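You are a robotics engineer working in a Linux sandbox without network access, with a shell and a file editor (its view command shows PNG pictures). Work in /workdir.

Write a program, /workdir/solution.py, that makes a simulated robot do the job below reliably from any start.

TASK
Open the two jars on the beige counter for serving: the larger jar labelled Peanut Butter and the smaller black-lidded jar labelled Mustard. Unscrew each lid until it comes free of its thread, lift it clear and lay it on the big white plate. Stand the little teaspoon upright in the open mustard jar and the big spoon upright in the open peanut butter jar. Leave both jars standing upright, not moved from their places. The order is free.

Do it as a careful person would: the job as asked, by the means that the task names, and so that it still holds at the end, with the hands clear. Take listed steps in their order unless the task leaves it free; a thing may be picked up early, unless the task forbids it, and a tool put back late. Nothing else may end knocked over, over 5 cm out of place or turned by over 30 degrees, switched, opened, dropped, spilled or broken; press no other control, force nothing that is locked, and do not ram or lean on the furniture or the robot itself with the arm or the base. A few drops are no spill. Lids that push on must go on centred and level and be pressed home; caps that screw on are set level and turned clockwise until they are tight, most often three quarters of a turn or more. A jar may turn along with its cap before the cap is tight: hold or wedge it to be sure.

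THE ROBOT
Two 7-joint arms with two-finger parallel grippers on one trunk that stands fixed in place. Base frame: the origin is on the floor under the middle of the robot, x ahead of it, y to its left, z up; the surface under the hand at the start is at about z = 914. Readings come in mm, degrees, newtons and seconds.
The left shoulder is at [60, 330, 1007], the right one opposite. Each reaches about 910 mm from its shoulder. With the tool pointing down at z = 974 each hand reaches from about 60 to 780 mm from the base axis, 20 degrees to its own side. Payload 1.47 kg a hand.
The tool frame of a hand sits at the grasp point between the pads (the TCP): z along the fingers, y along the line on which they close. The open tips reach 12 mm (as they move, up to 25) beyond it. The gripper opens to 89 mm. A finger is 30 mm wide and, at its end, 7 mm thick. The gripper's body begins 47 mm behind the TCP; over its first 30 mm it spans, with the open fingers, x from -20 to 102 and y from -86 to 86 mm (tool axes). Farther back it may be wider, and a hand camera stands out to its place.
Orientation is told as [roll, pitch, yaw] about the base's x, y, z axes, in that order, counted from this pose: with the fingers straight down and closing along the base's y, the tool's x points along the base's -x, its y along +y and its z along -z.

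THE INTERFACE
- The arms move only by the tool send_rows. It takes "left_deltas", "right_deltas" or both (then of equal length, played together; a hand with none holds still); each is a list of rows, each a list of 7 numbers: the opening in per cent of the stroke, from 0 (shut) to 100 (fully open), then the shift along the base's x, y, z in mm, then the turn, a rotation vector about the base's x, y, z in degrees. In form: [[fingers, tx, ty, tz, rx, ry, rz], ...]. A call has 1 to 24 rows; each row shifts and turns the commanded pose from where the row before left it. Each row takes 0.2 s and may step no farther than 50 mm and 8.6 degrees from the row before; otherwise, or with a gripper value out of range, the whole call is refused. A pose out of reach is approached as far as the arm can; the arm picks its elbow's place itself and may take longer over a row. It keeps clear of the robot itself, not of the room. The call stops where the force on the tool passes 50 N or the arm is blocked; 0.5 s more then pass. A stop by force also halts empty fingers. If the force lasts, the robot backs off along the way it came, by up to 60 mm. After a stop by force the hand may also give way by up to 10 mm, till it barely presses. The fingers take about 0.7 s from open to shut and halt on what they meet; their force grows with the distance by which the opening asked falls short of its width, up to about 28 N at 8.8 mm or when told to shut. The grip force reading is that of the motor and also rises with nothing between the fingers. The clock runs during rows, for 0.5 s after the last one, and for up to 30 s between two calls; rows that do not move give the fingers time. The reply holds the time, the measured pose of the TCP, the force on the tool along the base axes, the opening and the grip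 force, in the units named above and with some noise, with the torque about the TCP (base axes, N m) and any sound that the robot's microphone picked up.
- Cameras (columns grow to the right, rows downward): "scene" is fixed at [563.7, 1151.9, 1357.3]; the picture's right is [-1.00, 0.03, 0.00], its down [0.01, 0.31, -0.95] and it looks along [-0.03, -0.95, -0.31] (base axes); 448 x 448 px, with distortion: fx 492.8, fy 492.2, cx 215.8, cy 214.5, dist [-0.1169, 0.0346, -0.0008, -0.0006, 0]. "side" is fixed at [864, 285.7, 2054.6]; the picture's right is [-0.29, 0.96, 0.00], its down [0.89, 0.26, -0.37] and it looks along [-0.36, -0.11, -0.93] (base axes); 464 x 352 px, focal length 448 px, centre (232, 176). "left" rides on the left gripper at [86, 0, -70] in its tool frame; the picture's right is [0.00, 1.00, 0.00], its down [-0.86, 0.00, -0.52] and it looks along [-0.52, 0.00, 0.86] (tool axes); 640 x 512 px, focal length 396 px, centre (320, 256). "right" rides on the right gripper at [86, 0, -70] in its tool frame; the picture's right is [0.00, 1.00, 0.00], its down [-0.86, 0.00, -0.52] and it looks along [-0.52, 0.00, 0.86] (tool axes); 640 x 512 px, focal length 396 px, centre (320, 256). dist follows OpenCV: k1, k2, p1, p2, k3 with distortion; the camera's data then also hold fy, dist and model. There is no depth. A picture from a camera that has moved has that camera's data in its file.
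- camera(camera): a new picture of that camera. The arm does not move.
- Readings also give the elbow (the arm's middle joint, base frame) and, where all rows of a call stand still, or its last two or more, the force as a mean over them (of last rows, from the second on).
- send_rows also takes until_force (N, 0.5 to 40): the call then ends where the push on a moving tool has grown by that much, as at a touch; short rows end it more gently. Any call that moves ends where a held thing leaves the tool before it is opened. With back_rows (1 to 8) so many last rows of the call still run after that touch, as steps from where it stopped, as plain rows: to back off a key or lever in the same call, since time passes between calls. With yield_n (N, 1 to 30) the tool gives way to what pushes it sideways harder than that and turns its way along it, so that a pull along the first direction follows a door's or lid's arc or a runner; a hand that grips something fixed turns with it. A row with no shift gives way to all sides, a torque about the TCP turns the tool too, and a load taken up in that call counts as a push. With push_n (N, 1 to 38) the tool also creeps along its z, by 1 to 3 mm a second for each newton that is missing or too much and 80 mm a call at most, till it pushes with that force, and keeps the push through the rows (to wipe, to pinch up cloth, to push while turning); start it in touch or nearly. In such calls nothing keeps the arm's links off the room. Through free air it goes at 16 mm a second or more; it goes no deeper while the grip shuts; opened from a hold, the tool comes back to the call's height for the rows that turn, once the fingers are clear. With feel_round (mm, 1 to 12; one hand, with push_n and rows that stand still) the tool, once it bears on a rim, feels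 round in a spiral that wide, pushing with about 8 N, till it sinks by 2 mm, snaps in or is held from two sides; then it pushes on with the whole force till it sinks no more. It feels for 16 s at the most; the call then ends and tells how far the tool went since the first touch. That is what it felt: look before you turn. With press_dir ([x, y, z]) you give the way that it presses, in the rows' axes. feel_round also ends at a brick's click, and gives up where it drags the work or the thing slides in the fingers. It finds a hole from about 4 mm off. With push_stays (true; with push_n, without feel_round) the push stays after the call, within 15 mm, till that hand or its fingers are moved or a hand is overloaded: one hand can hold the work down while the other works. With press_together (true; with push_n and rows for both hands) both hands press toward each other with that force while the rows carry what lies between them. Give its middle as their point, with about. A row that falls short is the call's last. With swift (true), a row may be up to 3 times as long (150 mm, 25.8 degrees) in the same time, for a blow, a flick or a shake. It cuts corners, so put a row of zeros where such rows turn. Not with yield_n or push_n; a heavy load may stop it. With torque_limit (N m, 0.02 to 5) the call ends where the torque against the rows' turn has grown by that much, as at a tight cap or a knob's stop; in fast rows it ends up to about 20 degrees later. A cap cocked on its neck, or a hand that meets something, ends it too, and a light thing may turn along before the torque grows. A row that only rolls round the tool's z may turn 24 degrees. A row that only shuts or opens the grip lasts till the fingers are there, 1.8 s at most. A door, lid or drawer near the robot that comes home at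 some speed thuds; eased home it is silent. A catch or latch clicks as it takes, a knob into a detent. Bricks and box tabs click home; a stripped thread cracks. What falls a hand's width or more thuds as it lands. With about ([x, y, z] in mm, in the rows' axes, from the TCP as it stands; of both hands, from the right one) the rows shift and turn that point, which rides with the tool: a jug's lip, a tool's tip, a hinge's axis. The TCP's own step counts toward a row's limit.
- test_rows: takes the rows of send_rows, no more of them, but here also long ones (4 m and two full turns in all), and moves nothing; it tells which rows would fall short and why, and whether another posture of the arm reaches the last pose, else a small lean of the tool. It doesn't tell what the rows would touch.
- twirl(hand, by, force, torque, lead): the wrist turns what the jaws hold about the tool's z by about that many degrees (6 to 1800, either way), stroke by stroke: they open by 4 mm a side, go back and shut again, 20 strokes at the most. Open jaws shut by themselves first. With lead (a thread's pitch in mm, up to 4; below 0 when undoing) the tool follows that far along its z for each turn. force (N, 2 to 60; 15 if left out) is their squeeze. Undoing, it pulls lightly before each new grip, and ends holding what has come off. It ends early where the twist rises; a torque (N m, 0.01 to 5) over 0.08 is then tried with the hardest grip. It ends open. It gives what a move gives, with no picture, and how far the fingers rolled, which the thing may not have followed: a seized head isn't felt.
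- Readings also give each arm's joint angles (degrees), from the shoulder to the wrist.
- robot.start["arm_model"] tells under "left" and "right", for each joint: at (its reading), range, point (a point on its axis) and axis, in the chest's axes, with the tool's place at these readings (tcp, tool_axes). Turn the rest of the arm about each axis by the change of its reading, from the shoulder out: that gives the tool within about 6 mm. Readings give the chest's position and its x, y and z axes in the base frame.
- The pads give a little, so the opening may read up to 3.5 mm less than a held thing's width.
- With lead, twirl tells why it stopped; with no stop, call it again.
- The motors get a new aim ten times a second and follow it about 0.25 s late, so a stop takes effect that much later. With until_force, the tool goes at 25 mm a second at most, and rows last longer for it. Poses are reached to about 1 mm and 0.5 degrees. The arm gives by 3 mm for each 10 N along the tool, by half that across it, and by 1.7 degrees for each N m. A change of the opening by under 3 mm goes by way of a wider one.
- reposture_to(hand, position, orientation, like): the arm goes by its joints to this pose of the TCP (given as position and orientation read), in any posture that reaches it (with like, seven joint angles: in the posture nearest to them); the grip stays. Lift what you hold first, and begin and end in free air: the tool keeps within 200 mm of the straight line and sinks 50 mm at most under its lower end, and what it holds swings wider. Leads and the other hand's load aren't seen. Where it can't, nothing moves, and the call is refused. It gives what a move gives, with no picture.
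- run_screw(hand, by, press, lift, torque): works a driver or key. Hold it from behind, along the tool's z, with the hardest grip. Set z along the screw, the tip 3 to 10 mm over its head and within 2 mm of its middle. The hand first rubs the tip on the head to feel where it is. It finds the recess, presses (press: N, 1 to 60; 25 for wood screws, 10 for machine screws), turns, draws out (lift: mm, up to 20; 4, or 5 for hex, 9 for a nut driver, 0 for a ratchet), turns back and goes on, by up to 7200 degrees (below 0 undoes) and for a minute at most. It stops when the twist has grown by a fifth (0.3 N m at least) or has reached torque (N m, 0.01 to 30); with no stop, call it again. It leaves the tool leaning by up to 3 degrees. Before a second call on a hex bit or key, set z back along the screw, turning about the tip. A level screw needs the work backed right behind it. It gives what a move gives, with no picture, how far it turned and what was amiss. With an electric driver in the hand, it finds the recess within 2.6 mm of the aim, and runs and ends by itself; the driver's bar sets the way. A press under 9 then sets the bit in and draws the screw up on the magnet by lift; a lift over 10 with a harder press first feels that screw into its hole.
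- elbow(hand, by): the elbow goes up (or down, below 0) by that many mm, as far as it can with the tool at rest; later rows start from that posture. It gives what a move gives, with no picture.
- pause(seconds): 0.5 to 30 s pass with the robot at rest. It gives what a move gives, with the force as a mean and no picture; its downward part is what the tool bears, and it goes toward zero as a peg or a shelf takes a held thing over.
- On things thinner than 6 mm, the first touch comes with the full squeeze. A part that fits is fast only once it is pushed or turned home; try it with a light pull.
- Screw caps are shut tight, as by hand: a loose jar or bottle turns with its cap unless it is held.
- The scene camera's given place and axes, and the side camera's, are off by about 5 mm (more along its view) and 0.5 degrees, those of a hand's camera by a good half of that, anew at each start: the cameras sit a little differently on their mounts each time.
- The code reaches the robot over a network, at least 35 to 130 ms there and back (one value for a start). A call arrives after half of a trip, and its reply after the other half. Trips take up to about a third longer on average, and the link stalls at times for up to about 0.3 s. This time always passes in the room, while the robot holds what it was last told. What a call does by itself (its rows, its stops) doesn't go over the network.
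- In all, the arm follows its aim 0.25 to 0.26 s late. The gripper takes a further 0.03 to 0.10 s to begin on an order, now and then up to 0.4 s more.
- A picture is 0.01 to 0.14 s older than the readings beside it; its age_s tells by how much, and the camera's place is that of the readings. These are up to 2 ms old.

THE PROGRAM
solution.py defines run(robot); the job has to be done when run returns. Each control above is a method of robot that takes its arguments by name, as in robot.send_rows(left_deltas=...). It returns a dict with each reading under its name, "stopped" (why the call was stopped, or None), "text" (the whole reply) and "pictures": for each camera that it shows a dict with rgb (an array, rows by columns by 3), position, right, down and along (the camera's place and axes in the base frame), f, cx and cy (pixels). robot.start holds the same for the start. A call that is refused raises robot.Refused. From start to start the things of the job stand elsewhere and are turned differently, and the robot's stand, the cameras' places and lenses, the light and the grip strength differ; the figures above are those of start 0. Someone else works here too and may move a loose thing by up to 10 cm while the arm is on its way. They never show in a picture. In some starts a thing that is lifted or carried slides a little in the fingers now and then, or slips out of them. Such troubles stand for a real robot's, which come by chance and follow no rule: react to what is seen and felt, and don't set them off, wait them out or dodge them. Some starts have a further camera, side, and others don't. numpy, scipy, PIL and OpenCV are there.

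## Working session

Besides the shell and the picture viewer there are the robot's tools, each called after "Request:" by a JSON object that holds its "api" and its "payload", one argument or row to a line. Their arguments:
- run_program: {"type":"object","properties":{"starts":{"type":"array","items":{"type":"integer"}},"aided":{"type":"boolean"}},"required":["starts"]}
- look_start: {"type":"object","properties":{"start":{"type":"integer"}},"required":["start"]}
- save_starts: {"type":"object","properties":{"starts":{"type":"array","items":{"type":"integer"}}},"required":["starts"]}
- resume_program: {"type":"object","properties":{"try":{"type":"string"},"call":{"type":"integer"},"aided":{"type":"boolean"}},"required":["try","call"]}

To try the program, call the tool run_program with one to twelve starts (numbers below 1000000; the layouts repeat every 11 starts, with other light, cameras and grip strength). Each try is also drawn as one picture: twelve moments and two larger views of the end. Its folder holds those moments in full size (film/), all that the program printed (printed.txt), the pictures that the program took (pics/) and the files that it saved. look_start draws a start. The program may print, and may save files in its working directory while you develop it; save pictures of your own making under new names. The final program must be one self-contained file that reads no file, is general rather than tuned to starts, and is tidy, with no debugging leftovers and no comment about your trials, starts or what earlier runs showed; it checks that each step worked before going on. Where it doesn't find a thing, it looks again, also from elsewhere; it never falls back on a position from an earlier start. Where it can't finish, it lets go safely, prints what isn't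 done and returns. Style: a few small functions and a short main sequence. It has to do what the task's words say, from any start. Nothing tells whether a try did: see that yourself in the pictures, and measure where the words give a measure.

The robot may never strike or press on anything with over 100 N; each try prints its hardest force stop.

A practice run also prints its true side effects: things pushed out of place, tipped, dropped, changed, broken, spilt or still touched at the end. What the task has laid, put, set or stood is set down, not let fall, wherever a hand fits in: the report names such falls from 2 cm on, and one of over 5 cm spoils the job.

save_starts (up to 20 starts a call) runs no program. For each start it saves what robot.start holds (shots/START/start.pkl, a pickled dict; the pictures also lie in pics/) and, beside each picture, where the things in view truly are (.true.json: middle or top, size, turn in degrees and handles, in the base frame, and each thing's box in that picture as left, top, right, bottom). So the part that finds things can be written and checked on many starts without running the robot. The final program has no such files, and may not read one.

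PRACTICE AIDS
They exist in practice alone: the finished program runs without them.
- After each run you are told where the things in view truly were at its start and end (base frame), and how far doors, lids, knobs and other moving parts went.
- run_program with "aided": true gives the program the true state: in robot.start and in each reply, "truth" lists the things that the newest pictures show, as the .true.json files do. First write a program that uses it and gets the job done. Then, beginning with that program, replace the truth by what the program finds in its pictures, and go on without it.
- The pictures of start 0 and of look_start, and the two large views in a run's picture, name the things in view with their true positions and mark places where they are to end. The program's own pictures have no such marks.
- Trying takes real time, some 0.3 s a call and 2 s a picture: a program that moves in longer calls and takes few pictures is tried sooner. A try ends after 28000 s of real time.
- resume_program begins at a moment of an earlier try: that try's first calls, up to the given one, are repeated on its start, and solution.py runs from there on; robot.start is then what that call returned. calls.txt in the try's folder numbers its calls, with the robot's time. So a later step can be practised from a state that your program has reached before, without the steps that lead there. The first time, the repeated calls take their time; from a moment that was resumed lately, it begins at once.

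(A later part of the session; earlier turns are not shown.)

View /workdir/dev/m0.png

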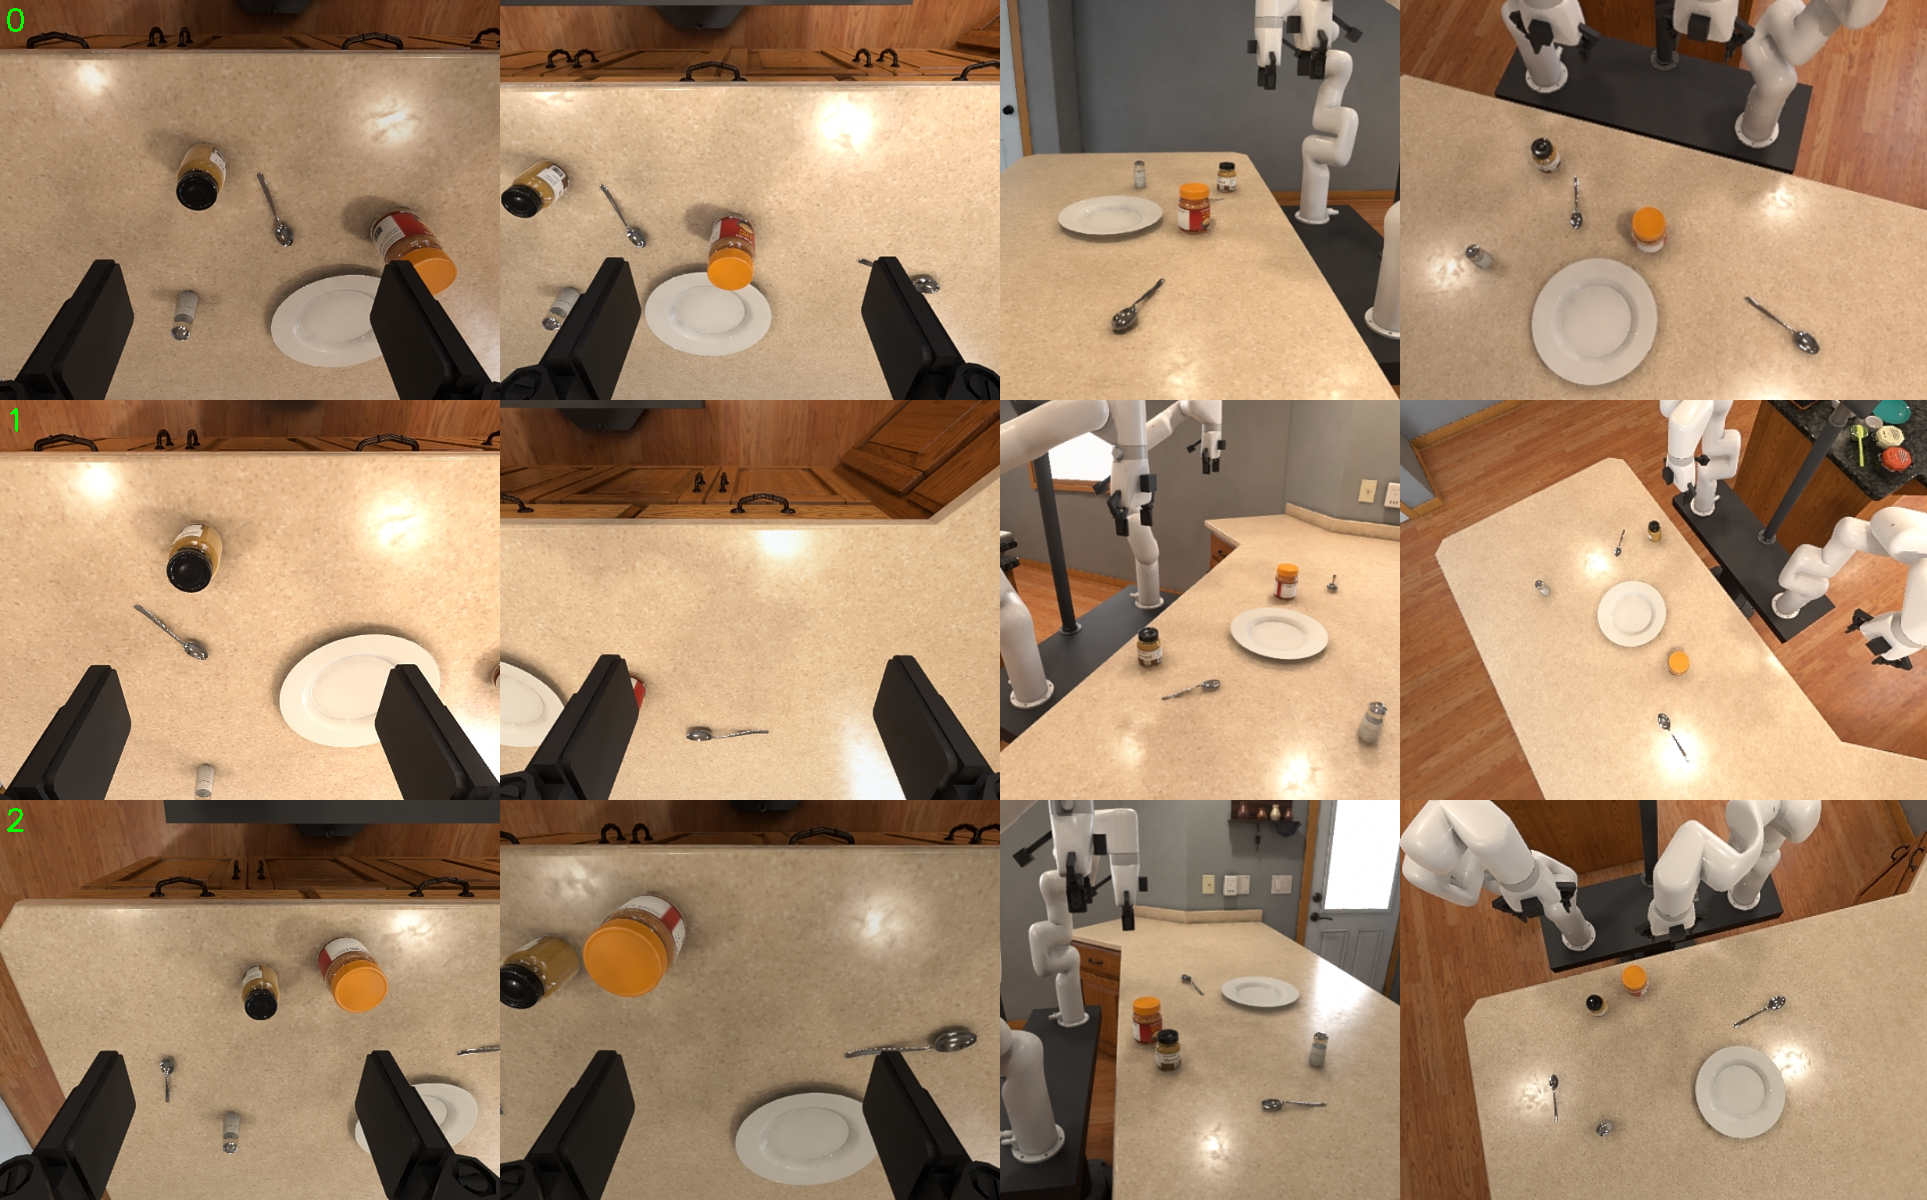

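View /workdir/dev/m1.png

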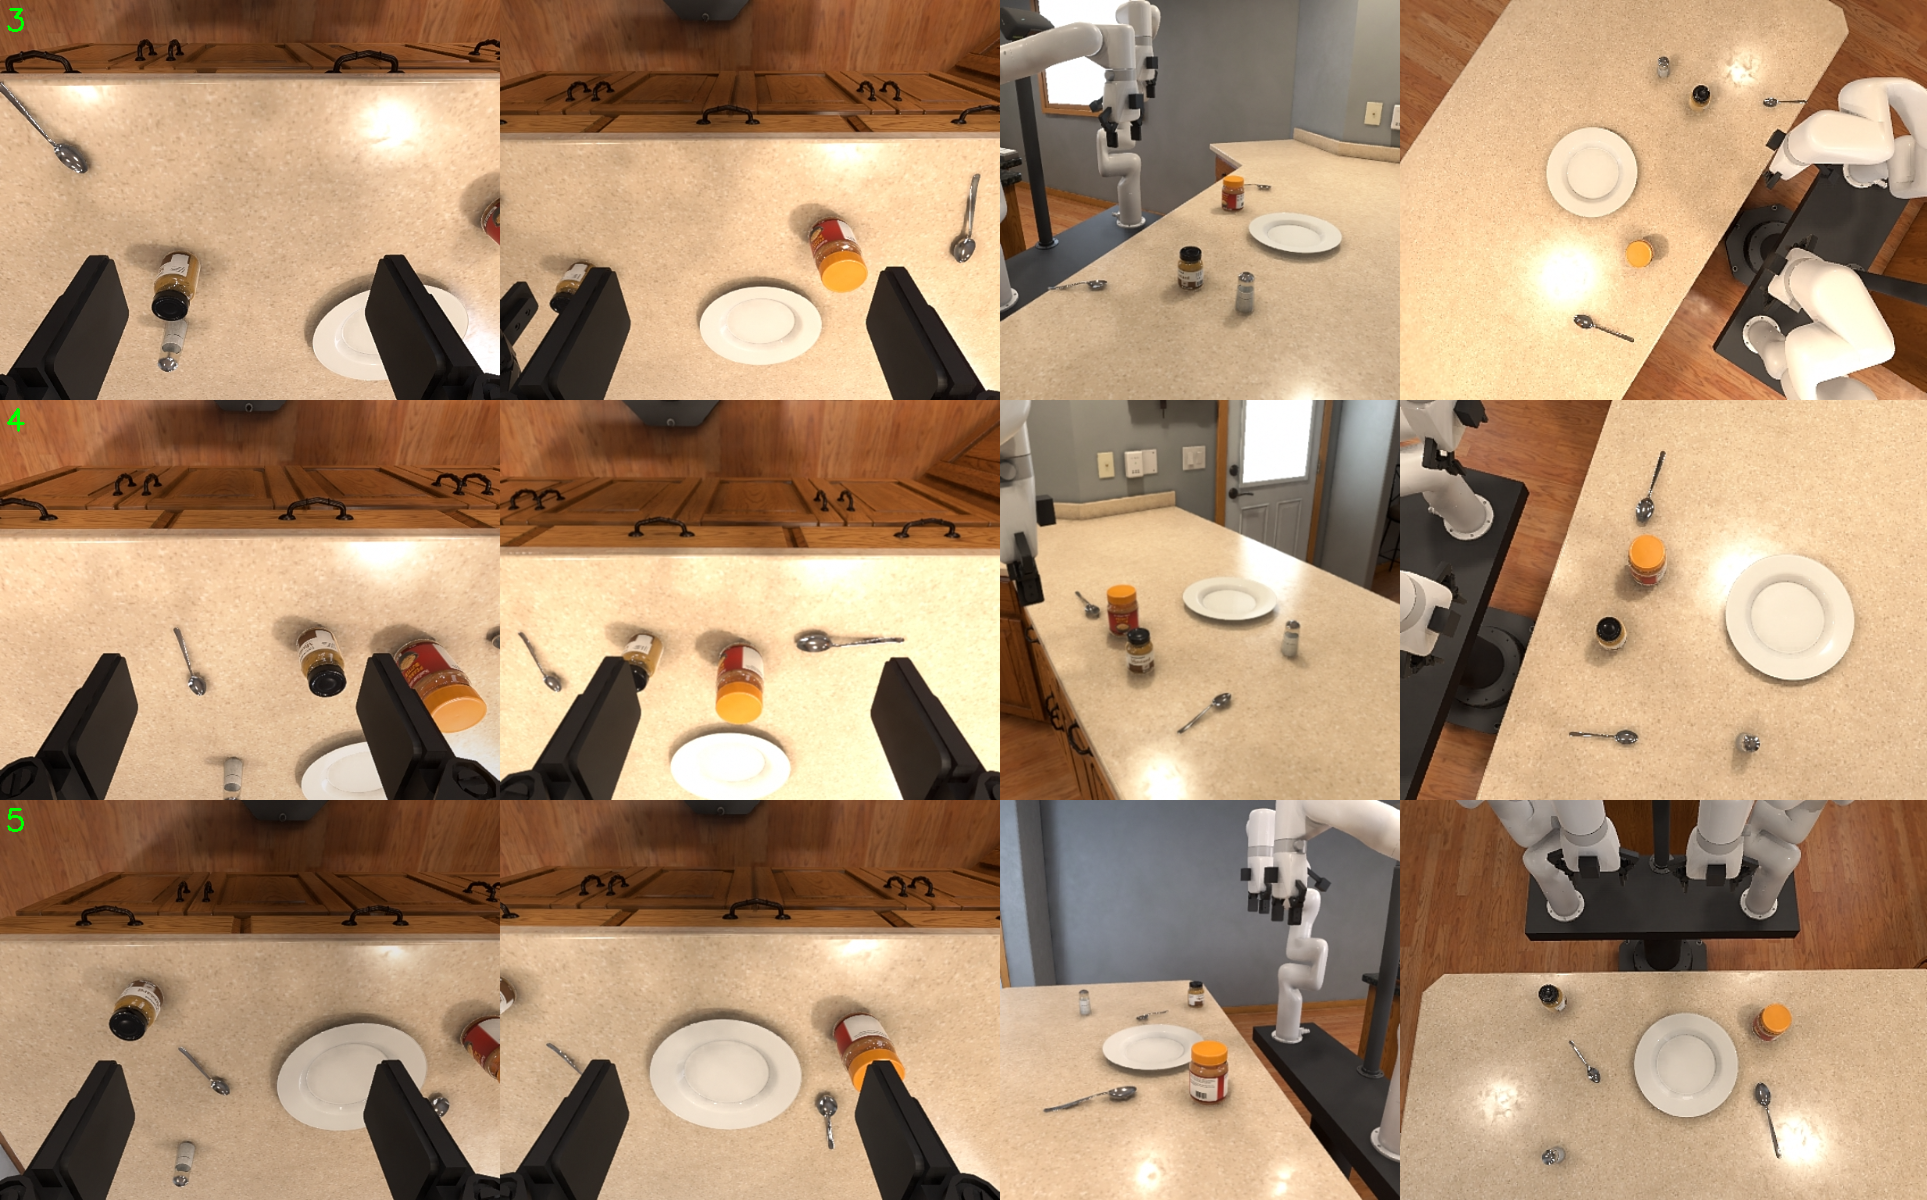

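View /workdir/dev/m2.png

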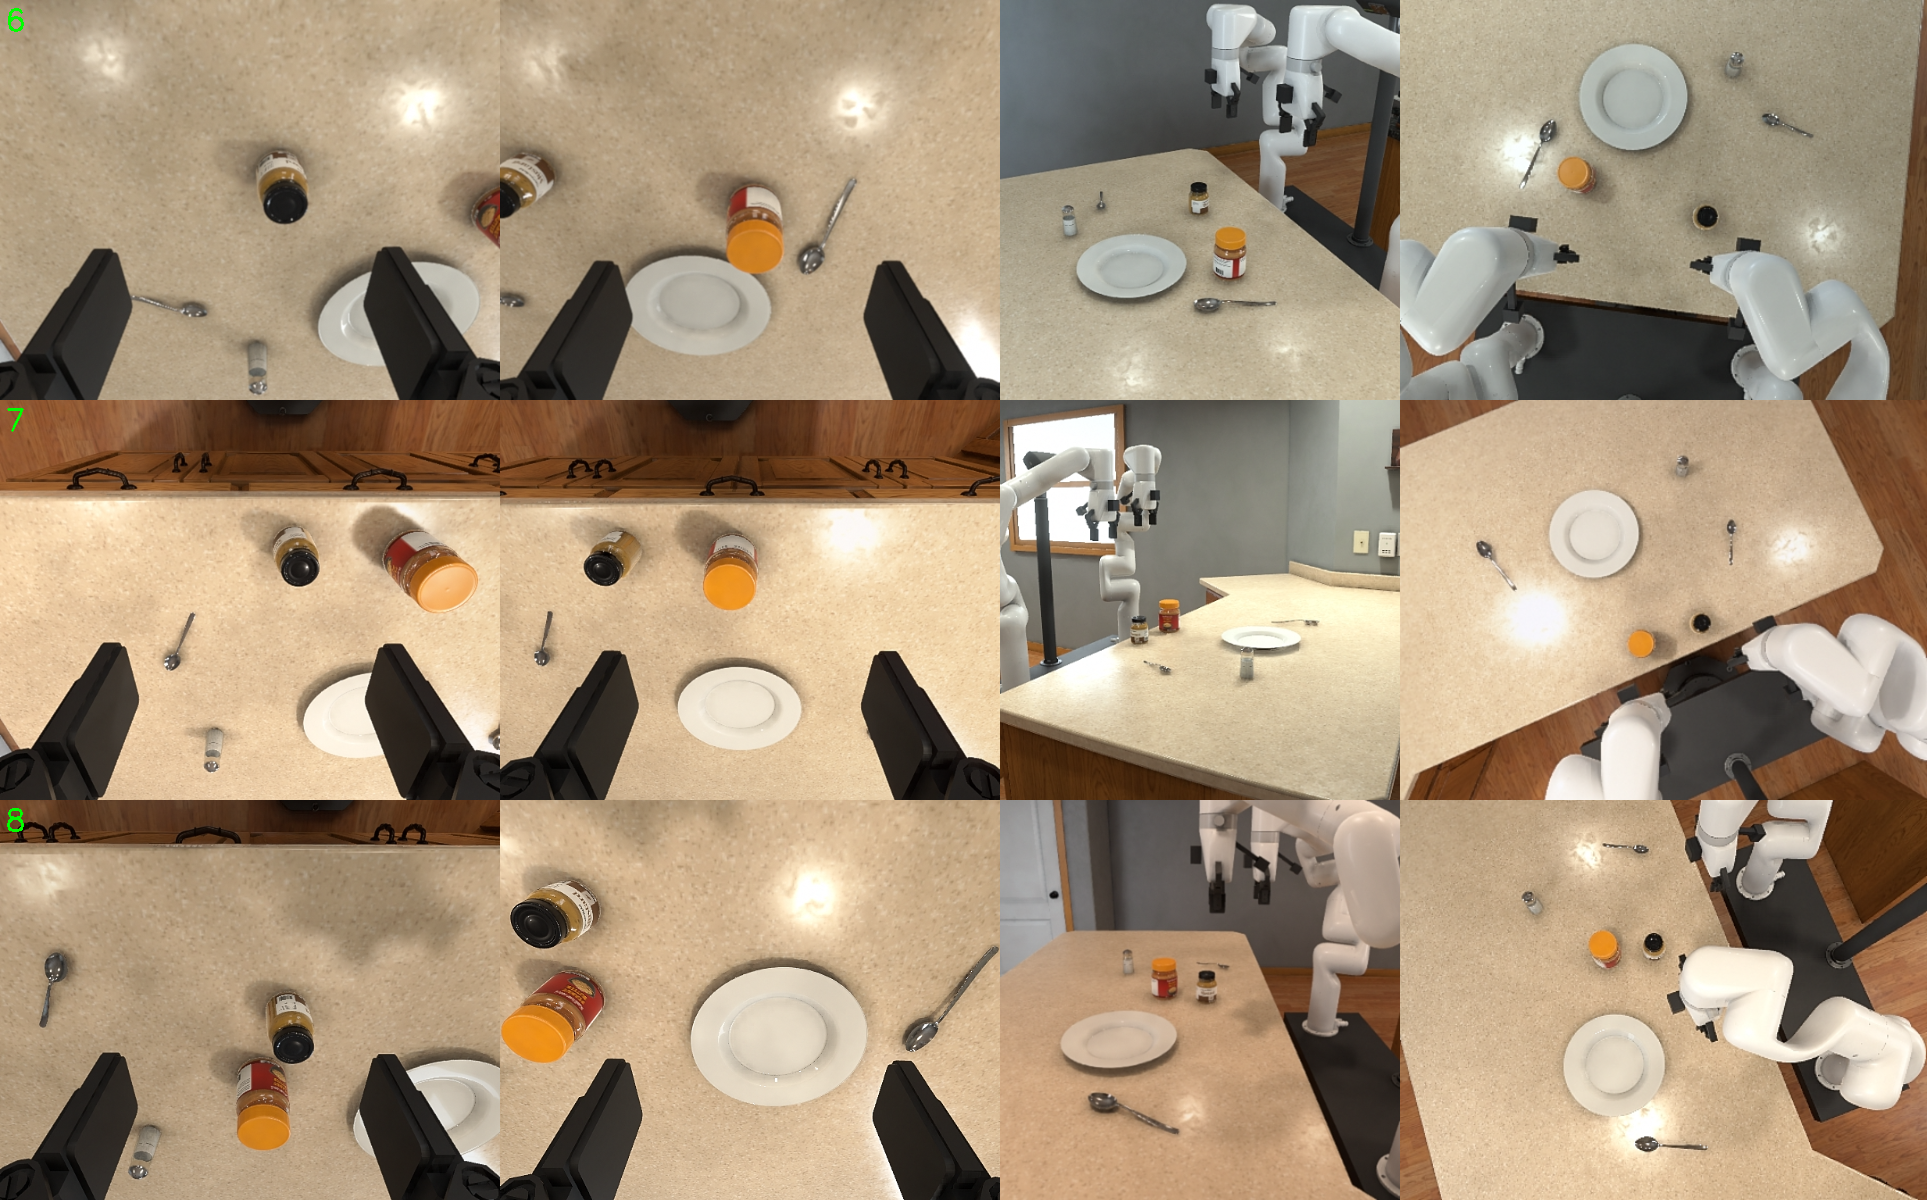

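View /workdir/dev/m3.png

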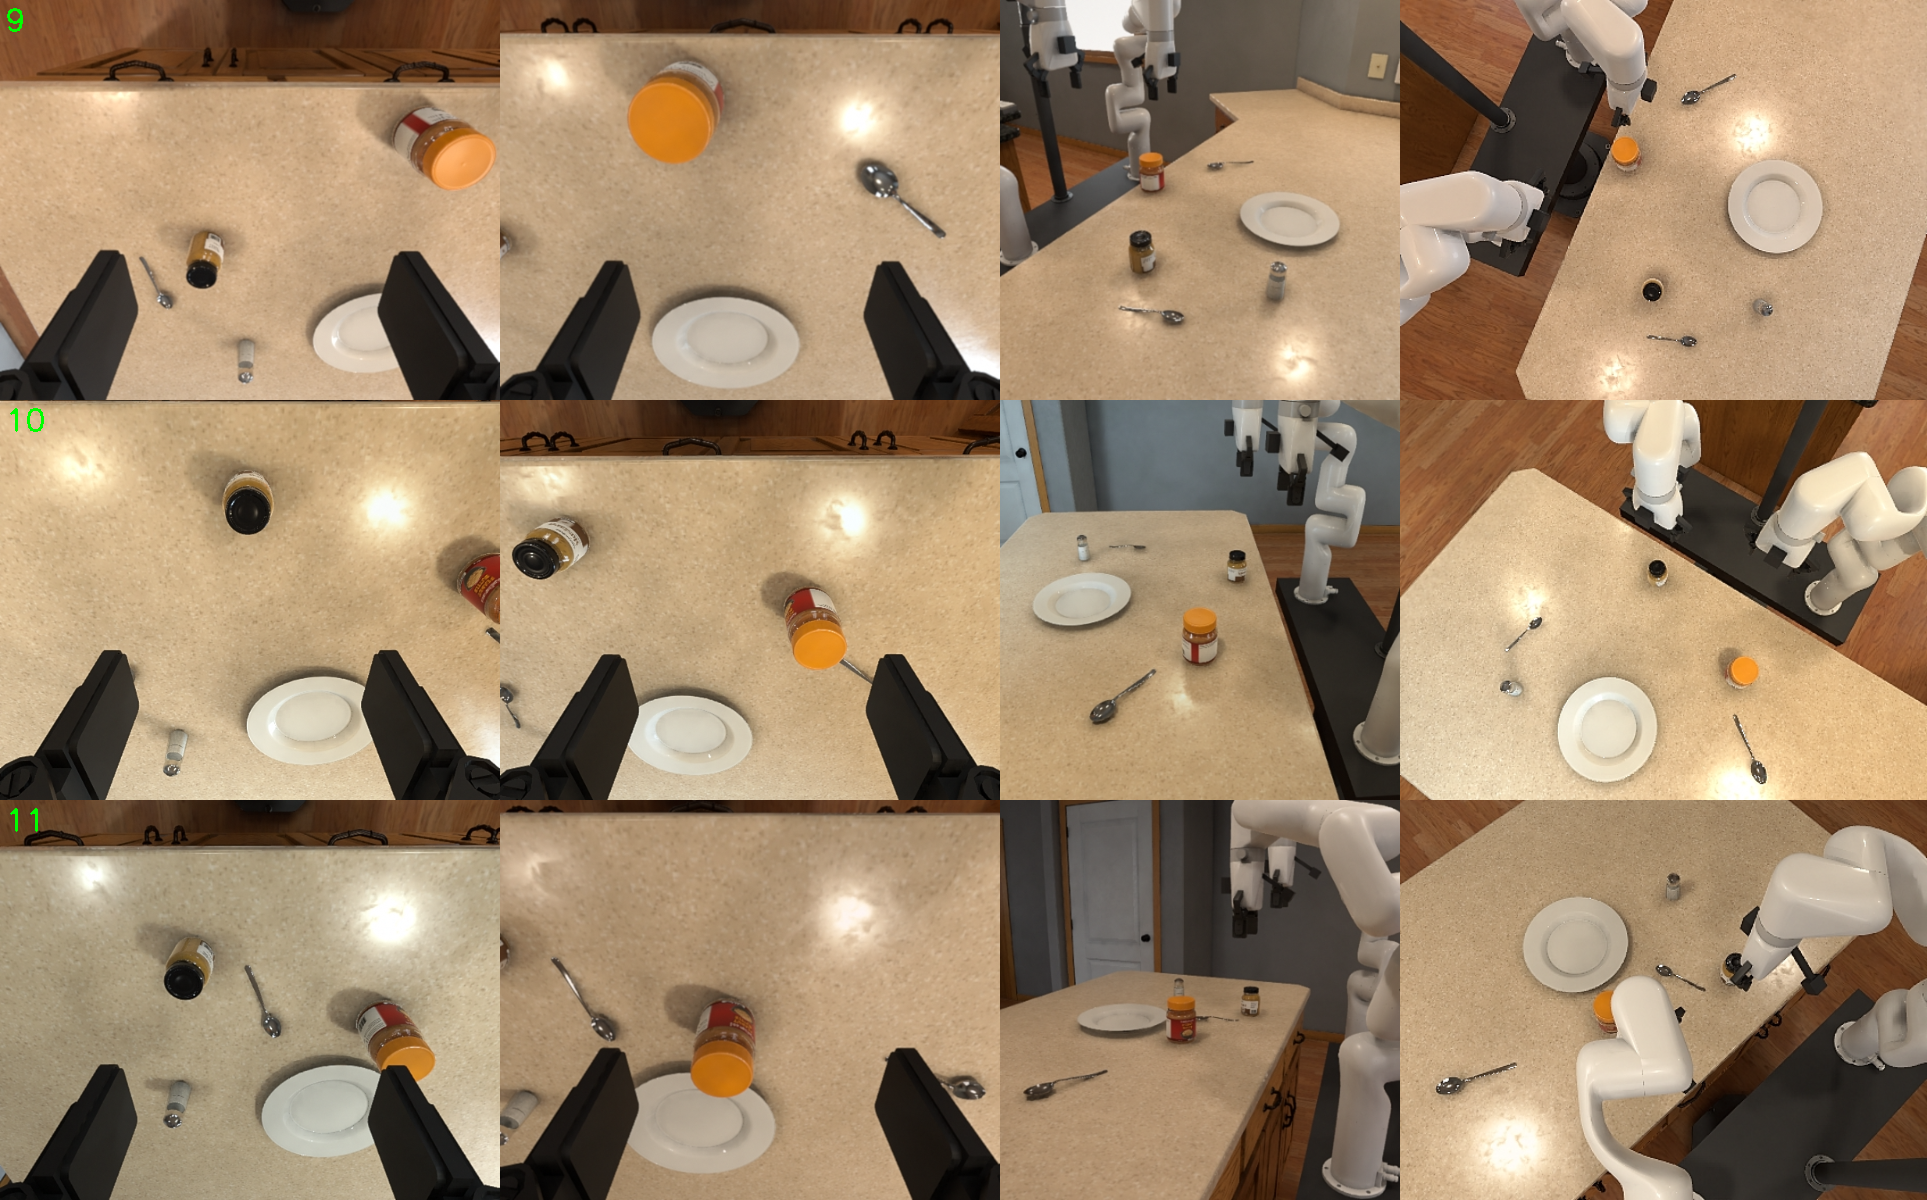

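```bash
cd /workdir; cat > dev/lib0.py <<'E'
import time, math
import numpy as np
from scipy.spatial.transform import Rotation as Rot
R0=np.diag([-1.,1.,-1.])
class Bot:
    def __init__(s,robot):
        s.r=robot; s.st=robot.start
        s.grip={h:(100. if s.st[h+'_finger_force']<3 and s.st[h+'_finger_gap']>85 else 0.) for h in('left','right')}
    def pos(s,h): return np.array(s.st[h+'_position'],float)
    def rot(s,h): return Rot.from_euler('xyz',s.st[h+'_orientation'],degrees=True).as_matrix()@R0
    def call(s,name,**k):
        t=time.time()
        o=getattr(s.r,name)(**k)
        if 'left_position' in o: s.st=o
        s.dt=time.time()-t
        return o
    def show(s,h,tag=''):
        d=s.st
        print(tag,'t',d['time'],h,d[h+'_position'],d[h+'_orientation'],'F',d[h+'_wrist_force'],'M',d[h+'_moment'],'gap',d[h+'_finger_gap'],d[h+'_finger_force'],'q',d[h+'_joint angles'],'stop',d['stopped'],'dt %.1f'%s.dt,flush=True)
    def rows(s,h,rows,**k):
        rows=[[float(x) for x in r] for r in rows]
        s.grip[h]=rows[-1][0]
        return s.call('send_rows',**{h+'_deltas':rows},**k)
    def move(s,h,p,R=None,g=None,step=40,astep=8,**k):
        g=s.grip[h] if g is None else g
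        d=np.array(p,float)-s.pos(h)
        w=np.zeros(3) if R is None else Rot.from_matrix(R@s.rot(h).T).as_rotvec(degrees=True)
        n=max(1,math.ceil(np.linalg.norm(d)/step),math.ceil(np.linalg.norm(w)/astep))
        rows=[[g,*(d/n),*(w/n)]]*n
        for i in range(0,n,24):
            o=s.rows(h,rows[i:i+24],**k)
            if o['stopped']: break
        return o
    def truth(s,names=None,tag=''):
        for t in s.st.get('truth',[]):
            if names is None or any(n in t['name'] for n in names): print('   T',tag,{k:v for k,v in t.items() if k not in('box',)})
def down(yaw): return Rot.from_euler('z',yaw,degrees=True).as_matrix()@R0
E
cat dev/lib0.py > solution.py; cat >> solution.py <<'E'
def run(robot):
    b=Bot(robot)
    print(robot.start['truth'])
    h='right'
    o=b.move(h,[407,-148,1120],down(0)); b.show(h,'above')
    print(o.keys(), o['pictures'].keys()); print(o['text'])
    b.truth()
    o=b.move(h,[407,-148,1013],down(0)); b.show(h,'at')
    o=b.rows(h,[[0,0,0,0,0,0,0]]); b.show(h,'grip')
    for i in range(4):
        o=b.rows(h,[[0,0,0,0,0,0,2]]*2); b.show(h,'turn'); b.truth(['mustard','lid'])
    o=b.call('camera',camera='scene'); print(o.keys()); print(o['text'], b.dt)
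    o=b.call('pause',seconds=0.5); b.show(h,'pause')
    for F in (15,25,35):
        o=b.rows(h,[[0,0,0,0,0,0,0]]*8,push_n=F); b.show(h,'push %d'%F); print(o['text'][-400:])
        for i in range(2):
            o=b.rows(h,[[0,0,0,0,0,0,2]]*3,push_n=F); b.show(h,'turn'); b.truth(['mustard','lid'])
E
```

```text
(no output)
```

Request:
{"api": "run_program", "payload": {
  "starts": [0],
  "aided": true
}}

```text
start 0: the program ran to its end; ended at 24 s after 18 calls; force stops 0; side effects: mustard jar is still touched; mustard jar/cap is still touched; picture: runs/002_start0/film.png
truly, at the start (base frame, mm): peanut butter jar middle [521.0, 149.0, 969.0], turned -130.0 degrees; dinner plate middle [736.0, 91.0, 926.0], turned 0.0 degrees; mustard jar middle [407.0, -148.0, 957.0], turned 129.0 degrees; teaspoon middle [487.0, -46.0, 921.0], turned 21.0 degrees; spoon middle [629.0, 481.0, 923.0], turned 67.0 degrees; lid middle [407.0, -148.0, 997.0], turned 129.0 degrees; lid middle [521.0, 149.0, 1017.0], turned -130.0 degrees
truly, at the end (base frame, mm): peanut butter jar middle [521.0, 149.0, 969.0], turned -130.0 degrees; dinner plate middle [736.0, 91.0, 926.0], turned 0.0 degrees; mustard jar middle [411.0, -142.0, 957.0], turned 179.0 degrees; teaspoon middle [487.0, -46.0, 921.0], turned 21.0 degrees; spoon middle [629.0, 481.0, 923.0], turned 67.0 degrees; lid middle [411.0, -142.0, 997.0], turned 179.0 degrees; salt shaker middle [682.0, -200.0, 958.0], turned -90.0 degrees; lid middle [521.0, 149.0, 1017.0], turned -130.0 degrees; towel drawer middle [486.0, -393.0, 751.0], slid to 0.0 (shut 0.0, open 380.0); utensil drawer middle [486.0, 112.0, 751.0], slid to 0.0 (shut 0.0, open 380.0)
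truly, parts that move: towel drawer slides from 0 (shut) to 380 (open) mm: 0 at the start, 0 to 0 on the way, 0 at the end; utensil drawer slides from 0 (shut) to 380 (open) mm: 0 at the start, 0 to 0 on the way, 0 at the end
 20.0], 'yaw': -130.0, 'tilt': 0, 'foot_top_z': [1007.0, 1027.0]}
turn t 19.5 right [411.2, -142.6, 1011.0] [0.0, -1.3, 39.5] F [1.9, 1.6, 25.5] M [0.06, -0.07, -0.15] gap 50.3 27.6 q [80.6, -24.2, -45.3, 126.0, -17.9, 71.1, -176.0] stop None dt 2.3
   T  {'name': 'mustard jar', 'centre': [410.0, -143.0, 957.0], 'size': [60.0, 60.0, 86.0], 'yaw': 168.0, 'tilt': 0, 'foot_top_z': [914.0, 1000.0]}
   T  {'name': 'lid', 'centre': [410.0, -143.0, 997.0], 'size': [51.0, 51.0, 13.0], 'yaw': 168.0, 'tilt': 0, 'foot_top_z': [990.0, 1003.0]}
   T  {'name': 'lid', 'centre': [521.0, 149.0, 1017.0], 'size': [74.0, 73.0, 20.0], 'yaw': -130.0, 'tilt': 0, 'foot_top_z': [1007.0, 1027.0]}
push 35 t 21.7 right [411.8, -142.3, 1004.2] [0.0, -1.4, 39.9] F [-0.9, -2.8, 32.2] M [-0.03, 0.03, -0.05] gap 50.0 27.4 q [81.1, -24.1, -46.1, 126.9, -18.2, 69.9, -176.3] stop None dt 3.5
_mean force: [-0.38, -2.59, 31.26]
right_moment: [-0.03, 0.03, -0.05]
right_finger_gap: 50.0
right_finger_force: 27.4
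right_joint angles: [81.1, -24.1, -46.1, 126.9, -18.2, 69.9, -176.3]
right_elbow: [85.8, -421.0, 1290.7]
right joints allow a turn about the tool's z of: [360.0, -40.0]
chest position: [-0.5, 0.1, 1007.0]
chest axes: [[1.0, 0.0, 0.0004], [0.0, 1.0, -0.0001], [-0.0004, 0.0001, 1.0]]
turn t 22.9 right [412.1, -141.5, 1004.0] [0.0, -1.7, 45.6] F [2.1, -0.4, 34.4] M [-0.02, 0.08, -0.27] gap 50.0 27.8 q [92.1, -30.1, -54.0, 126.5, -25.0, 72.2, -176.2] stop None dt 2.8
   T  {'name': 'mustard jar', 'centre': [411.0, -143.0, 957.0], 'size': [60.0, 60.0, 86.0], 'yaw': 174.0, 'tilt': 0, 'foot_top_z': [914.0, 1000.0]}
   T  {'name': 'lid', 'centre': [411.0, -143.0, 997.0], 'size': [51.0, 51.0, 13.0], 'yaw': 174.0, 'tilt': 0, 'foot_top_z': [990.0, 1003.0]}
   T  {'name': 'lid', 'centre': [521.0, 149.0, 1017.0], 'size': [74.0, 73.0, 20.0], 'yaw': -130.0, 'tilt': 0, 'foot_top_z': [1007.0, 1027.0]}
turn t 24.1 right [411.8, -140.8, 1004.2] [-0.1, -1.6, 51.2] F [0.6, 0.6, 36.7] M [0.09, 0.13, -0.22] gap 50.0 27.5 q [100.2, -36.1, -58.6, 125.7, -31.2, 75.6, -176.3] stop None dt 2.3
   T  {'name': 'mustard jar', 'centre': [411.0, -142.0, 957.0], 'size': [60.0, 60.0, 86.0], 'yaw': 179.0, 'tilt': 0, 'foot_top_z': [914.0, 1000.0]}
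   T  {'name': 'lid', 'centre': [411.0, -142.0, 997.0], 'size': [51.0, 51.0, 13.0], 'yaw': 179.0, 'tilt': 0, 'foot_top_z': [990.0, 1003.0]}
   T  {'name': 'lid', 'centre': [521.0, 149.0, 1017.0], 'size': [74.0, 73.0, 20.0], 'yaw': -130.0, 'tilt': 0, 'foot_top_z': [1007.0, 1027.0]}
```

```bash
cd /workdir; ls runs/002_start0 runs/002_start0/*/; cat runs/002_start0/calls.txt | cut -c1-200; grep -v "^   T" runs/002_start0/printed.txt | cut -c1-330 | grep -v "^left_"
```

```text
runs/002_start0:
calls.txt
film
film.png
pics
printed.txt
solution.py

runs/002_start0/film/:
00_0s.png
01_0s.png
02_6s.png
03_6s.png
04_9s.png
05_9s.png
06_15s.png
07_15s.png
08_22s.png
09_22s.png
10_24s.png
11_24s.png

runs/002_start0/pics/:
000_left.json
000_left.png
000_right.json
000_right.png
000_scene.json
000_scene.png
000_side.json
000_side.png
009_scene.json
009_scene.png
1 1.6 s send_rows
2 2.8 s send_rows
3 4.5 s send_rows
4 5.5 s send_rows
5 6.5 s send_rows
6 7.5 s send_rows
7 9.2 s send_rows
8 9.3 s camera
9 10.3 s pause
10 12.5 s send_rows
11 13.7 s send_rows
12 15.0 s send_rows
13 17.2 s send_rows
14 18.4 s send_rows
15 19.5 s send_rows
16 21.7 s send_rows
17 22.9 s send_rows
18 24.1 s send_rows
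[{'name': 'peanut butter jar', 'centre': [521.0, 149.0, 969.0], 'size': [78.0, 78.0, 110.0], 'yaw': -130.0, 'tilt': 0, 'foot_top_z': [914.0, 1024.0]}, {'name': 'dinner plate', 'centre': [736.0, 91.0, 926.0], 'size': [270.0, 266.0, 25.0], 'yaw': 0.0, 'tilt': 0, 'foot_top_z': [914.0, 939.0]}, {'name': 'mustard jar', 'centre': [407
above t 1.6 right [407.6, -150.8, 1120.9] [0.1, 0.1, -0.1] F [0.1, -0.8, 0.6] M [-0.01, -0.03, -0.01] gap 88.9 0.0 q [33.9, -16.0, -5.6, 108.1, -1.4, 87.8, -151.3] stop None dt 1.4
dict_keys(['stopped', 'text', 'time', 'left_position', 'left_orientation', 'left_wrist_force', 'left_moment', 'left_finger_gap', 'left_finger_force', 'left_joint angles', 'left_elbow', 'right_position', 'right_orientation', 'right_wrist_force', 'right_moment', 'right_finger_gap', 'right_finger_force', 'right_joint angles', 'righ
time: 1.6
right_position: [407.6, -150.8, 1120.9]
right_orientation: [0.1, 0.1, -0.1]
right_wrist_force: [0.1, -0.8, 0.6]
right_moment: [-0.01, -0.03, -0.01]
right_finger_gap: 88.9
right_finger_force: 0.0
right_joint angles: [33.9, -16.0, -5.6, 108.1, -1.4, 87.8, -151.3]
right_elbow: [38.1, -352.2, 1301.7]
right joints allow a turn about the tool's z of: [340.0, -20.0]
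chest position: [-0.2, 0.0, 1007.0]
chest axes: [[1.0, 0.0, 0.0001], [0.0, 1.0, 0.0], [-0.0001, 0.0, 1.0]]
at t 2.8 right [408.2, -146.9, 1011.8] [0.0, 0.0, -0.1] F [-0.3, -0.7, 0.9] M [-0.02, -0.01, 0.02] gap 88.9 0.0 q [33.8, -16.2, -5.5, 126.1, -1.6, 70.0, -150.8] stop None dt 1.1
grip t 4.5 right [408.0, -147.5, 1011.7] [0.1, 0.0, -0.2] F [-0.4, -0.3, 0.5] M [0.01, 0.01, 0.0] gap 49.9 27.6 q [33.8, -16.3, -5.5, 126.3, -1.5, 69.9, -150.8] stop None dt 1.8
turn t 5.5 right [407.6, -146.3, 1011.3] [0.2, -0.1, 4.1] F [0.3, 0.3, 0.2] M [0.02, -0.01, 0.02] gap 49.9 28.4 q [34.4, -16.4, -5.9, 126.4, -1.6, 69.8, -154.8] stop None dt 1.7
turn t 6.5 right [406.6, -146.1, 1011.6] [0.0, -0.1, 8.0] F [0.3, -1.3, 0.3] M [0.0, -0.02, -0.03] gap 49.9 27.5 q [34.9, -16.5, -6.2, 126.4, -1.9, 69.9, -158.4] stop None dt 1.9
turn t 7.5 right [406.6, -146.0, 1011.5] [0.0, -0.1, 11.9] F [-1.0, -0.1, -0.4] M [0.0, 0.02, -0.02] gap 49.9 28.4 q [35.4, -16.5, -6.6, 126.4, -2.0, 69.9, -162.2] stop None dt 1.7
turn t 9.2 right [406.5, -145.8, 1012.4] [0.1, 0.0, 15.8] F [-0.6, -0.8, -1.6] M [0.01, 0.01, 0.0] gap 49.9 28.0 q [35.9, -16.5, -7.0, 126.3, -2.1, 70.1, -166.0] stop None dt 2.9
dict_keys(['stopped', 'text', 'taken', 'truth', 'pictures'])
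taken 1.248673677444458
pause t 10.3 right [406.6, -145.7, 1012.5] [0.1, -0.1, 15.8] F [-0.3, 0.5, -0.7] M [0.01, 0.0, -0.04] gap 49.9 28.1 q [35.9, -16.5, -7.0, 126.3, -2.1, 70.1, -166.0] stop None dt 1.4
push 15 t 12.5 right [407.9, -144.6, 1011.4] [0.1, -0.5, 15.8] F [-3.5, -2.9, 15.6] M [-0.11, 0.18, 0.05] gap 50.3 27.7 q [35.8, -16.4, -7.0, 126.5, -2.2, 69.4, -165.9] stop None dt 3.8
5.6]
right_mean force: [-3.12, -2.84, 13.16]
right_moment: [-0.11, 0.18, 0.05]
right_finger_gap: 50.3
right_finger_force: 27.7
right_joint angles: [35.8, -16.4, -7.0, 126.5, -2.2, 69.4, -165.9]
right_elbow: [38.2, -352.6, 1304.8]
right joints allow a turn about the tool's z of: [360.0, -10.0]
chest position: [-0.4, 0.0, 1007.0]
chest axes: [[1.0, 0.0, 0.0003], [0.0, 1.0, 0.0], [-0.0003, 0.0, 1.0]]
turn t 13.7 right [409.1, -144.1, 1011.4] [0.0, -0.6, 22.0] F [-0.3, -1.1, 14.8] M [0.01, 0.12, -0.09] gap 50.3 27.7 q [36.6, -16.4, -7.6, 126.4, -2.3, 69.2, -171.9] stop None dt 2.3
turn t 15.0 right [409.2, -143.8, 1011.4] [0.1, -0.7, 27.9] F [-1.1, 0.0, 16.0] M [-0.04, 0.14, -0.16] gap 50.3 28.2 q [43.1, -16.7, -13.4, 126.4, -4.1, 69.2, -176.3] stop None dt 2.3
push 25 t 17.2 right [409.4, -143.7, 1011.2] [0.0, -1.1, 28.1] F [-3.7, -2.7, 25.3] M [-0.09, 0.14, 0.01] gap 50.3 28.1 q [47.6, -17.3, -17.4, 126.8, -5.5, 68.8, -175.3] stop None dt 4.2
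right_mean force: [-3.6, -1.64, 23.71]
right_moment: [-0.09, 0.14, 0.01]
right_finger_gap: 50.3
right_finger_force: 28.1
right_joint angles: [47.6, -17.3, -17.4, 126.8, -5.5, 68.8, -175.3]
right_elbow: [48.7, -370.3, 1300.9]
right joints allow a turn about the tool's z of: [360.0, 0.0]
chest position: [-0.5, 0.1, 1007.0]
chest axes: [[1.0, 0.0, 0.0004], [0.0, 1.0, -0.0001], [-0.0004, 0.0001, 1.0]]
turn t 18.4 right [410.5, -143.3, 1010.9] [0.1, -1.3, 33.6] F [-1.2, -2.4, 24.7] M [-0.1, 0.08, -0.15] gap 50.3 28.6 q [64.7, -19.7, -32.4, 126.5, -11.0, 69.4, -176.1] stop None dt 2.4
turn t 19.5 right [411.2, -142.6, 1011.0] [0.0, -1.3, 39.5] F [1.9, 1.6, 25.5] M [0.06, -0.07, -0.15] gap 50.3 27.6 q [80.6, -24.2, -45.3, 126.0, -17.9, 71.1, -176.0] stop None dt 2.3
push 35 t 21.7 right [411.8, -142.3, 1004.2] [0.0, -1.4, 39.9] F [-0.9, -2.8, 32.2] M [-0.03, 0.03, -0.05] gap 50.0 27.4 q [81.1, -24.1, -46.1, 126.9, -18.2, 69.9, -176.3] stop None dt 3.5
_mean force: [-0.38, -2.59, 31.26]
right_moment: [-0.03, 0.03, -0.05]
right_finger_gap: 50.0
right_finger_force: 27.4
right_joint angles: [81.1, -24.1, -46.1, 126.9, -18.2, 69.9, -176.3]
right_elbow: [85.8, -421.0, 1290.7]
right joints allow a turn about the tool's z of: [360.0, -40.0]
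chest position: [-0.5, 0.1, 1007.0]
chest axes: [[1.0, 0.0, 0.0004], [0.0, 1.0, -0.0001], [-0.0004, 0.0001, 1.0]]
turn t 22.9 right [412.1, -141.5, 1004.0] [0.0, -1.7, 45.6] F [2.1, -0.4, 34.4] M [-0.02, 0.08, -0.27] gap 50.0 27.8 q [92.1, -30.1, -54.0, 126.5, -25.0, 72.2, -176.2] stop None dt 2.8
turn t 24.1 right [411.8, -140.8, 1004.2] [-0.1, -1.6, 51.2] F [0.6, 0.6, 36.7] M [0.09, 0.13, -0.22] gap 50.0 27.5 q [100.2, -36.1, -58.6, 125.7, -31.2, 75.6, -176.3] stop None dt 2.3
```

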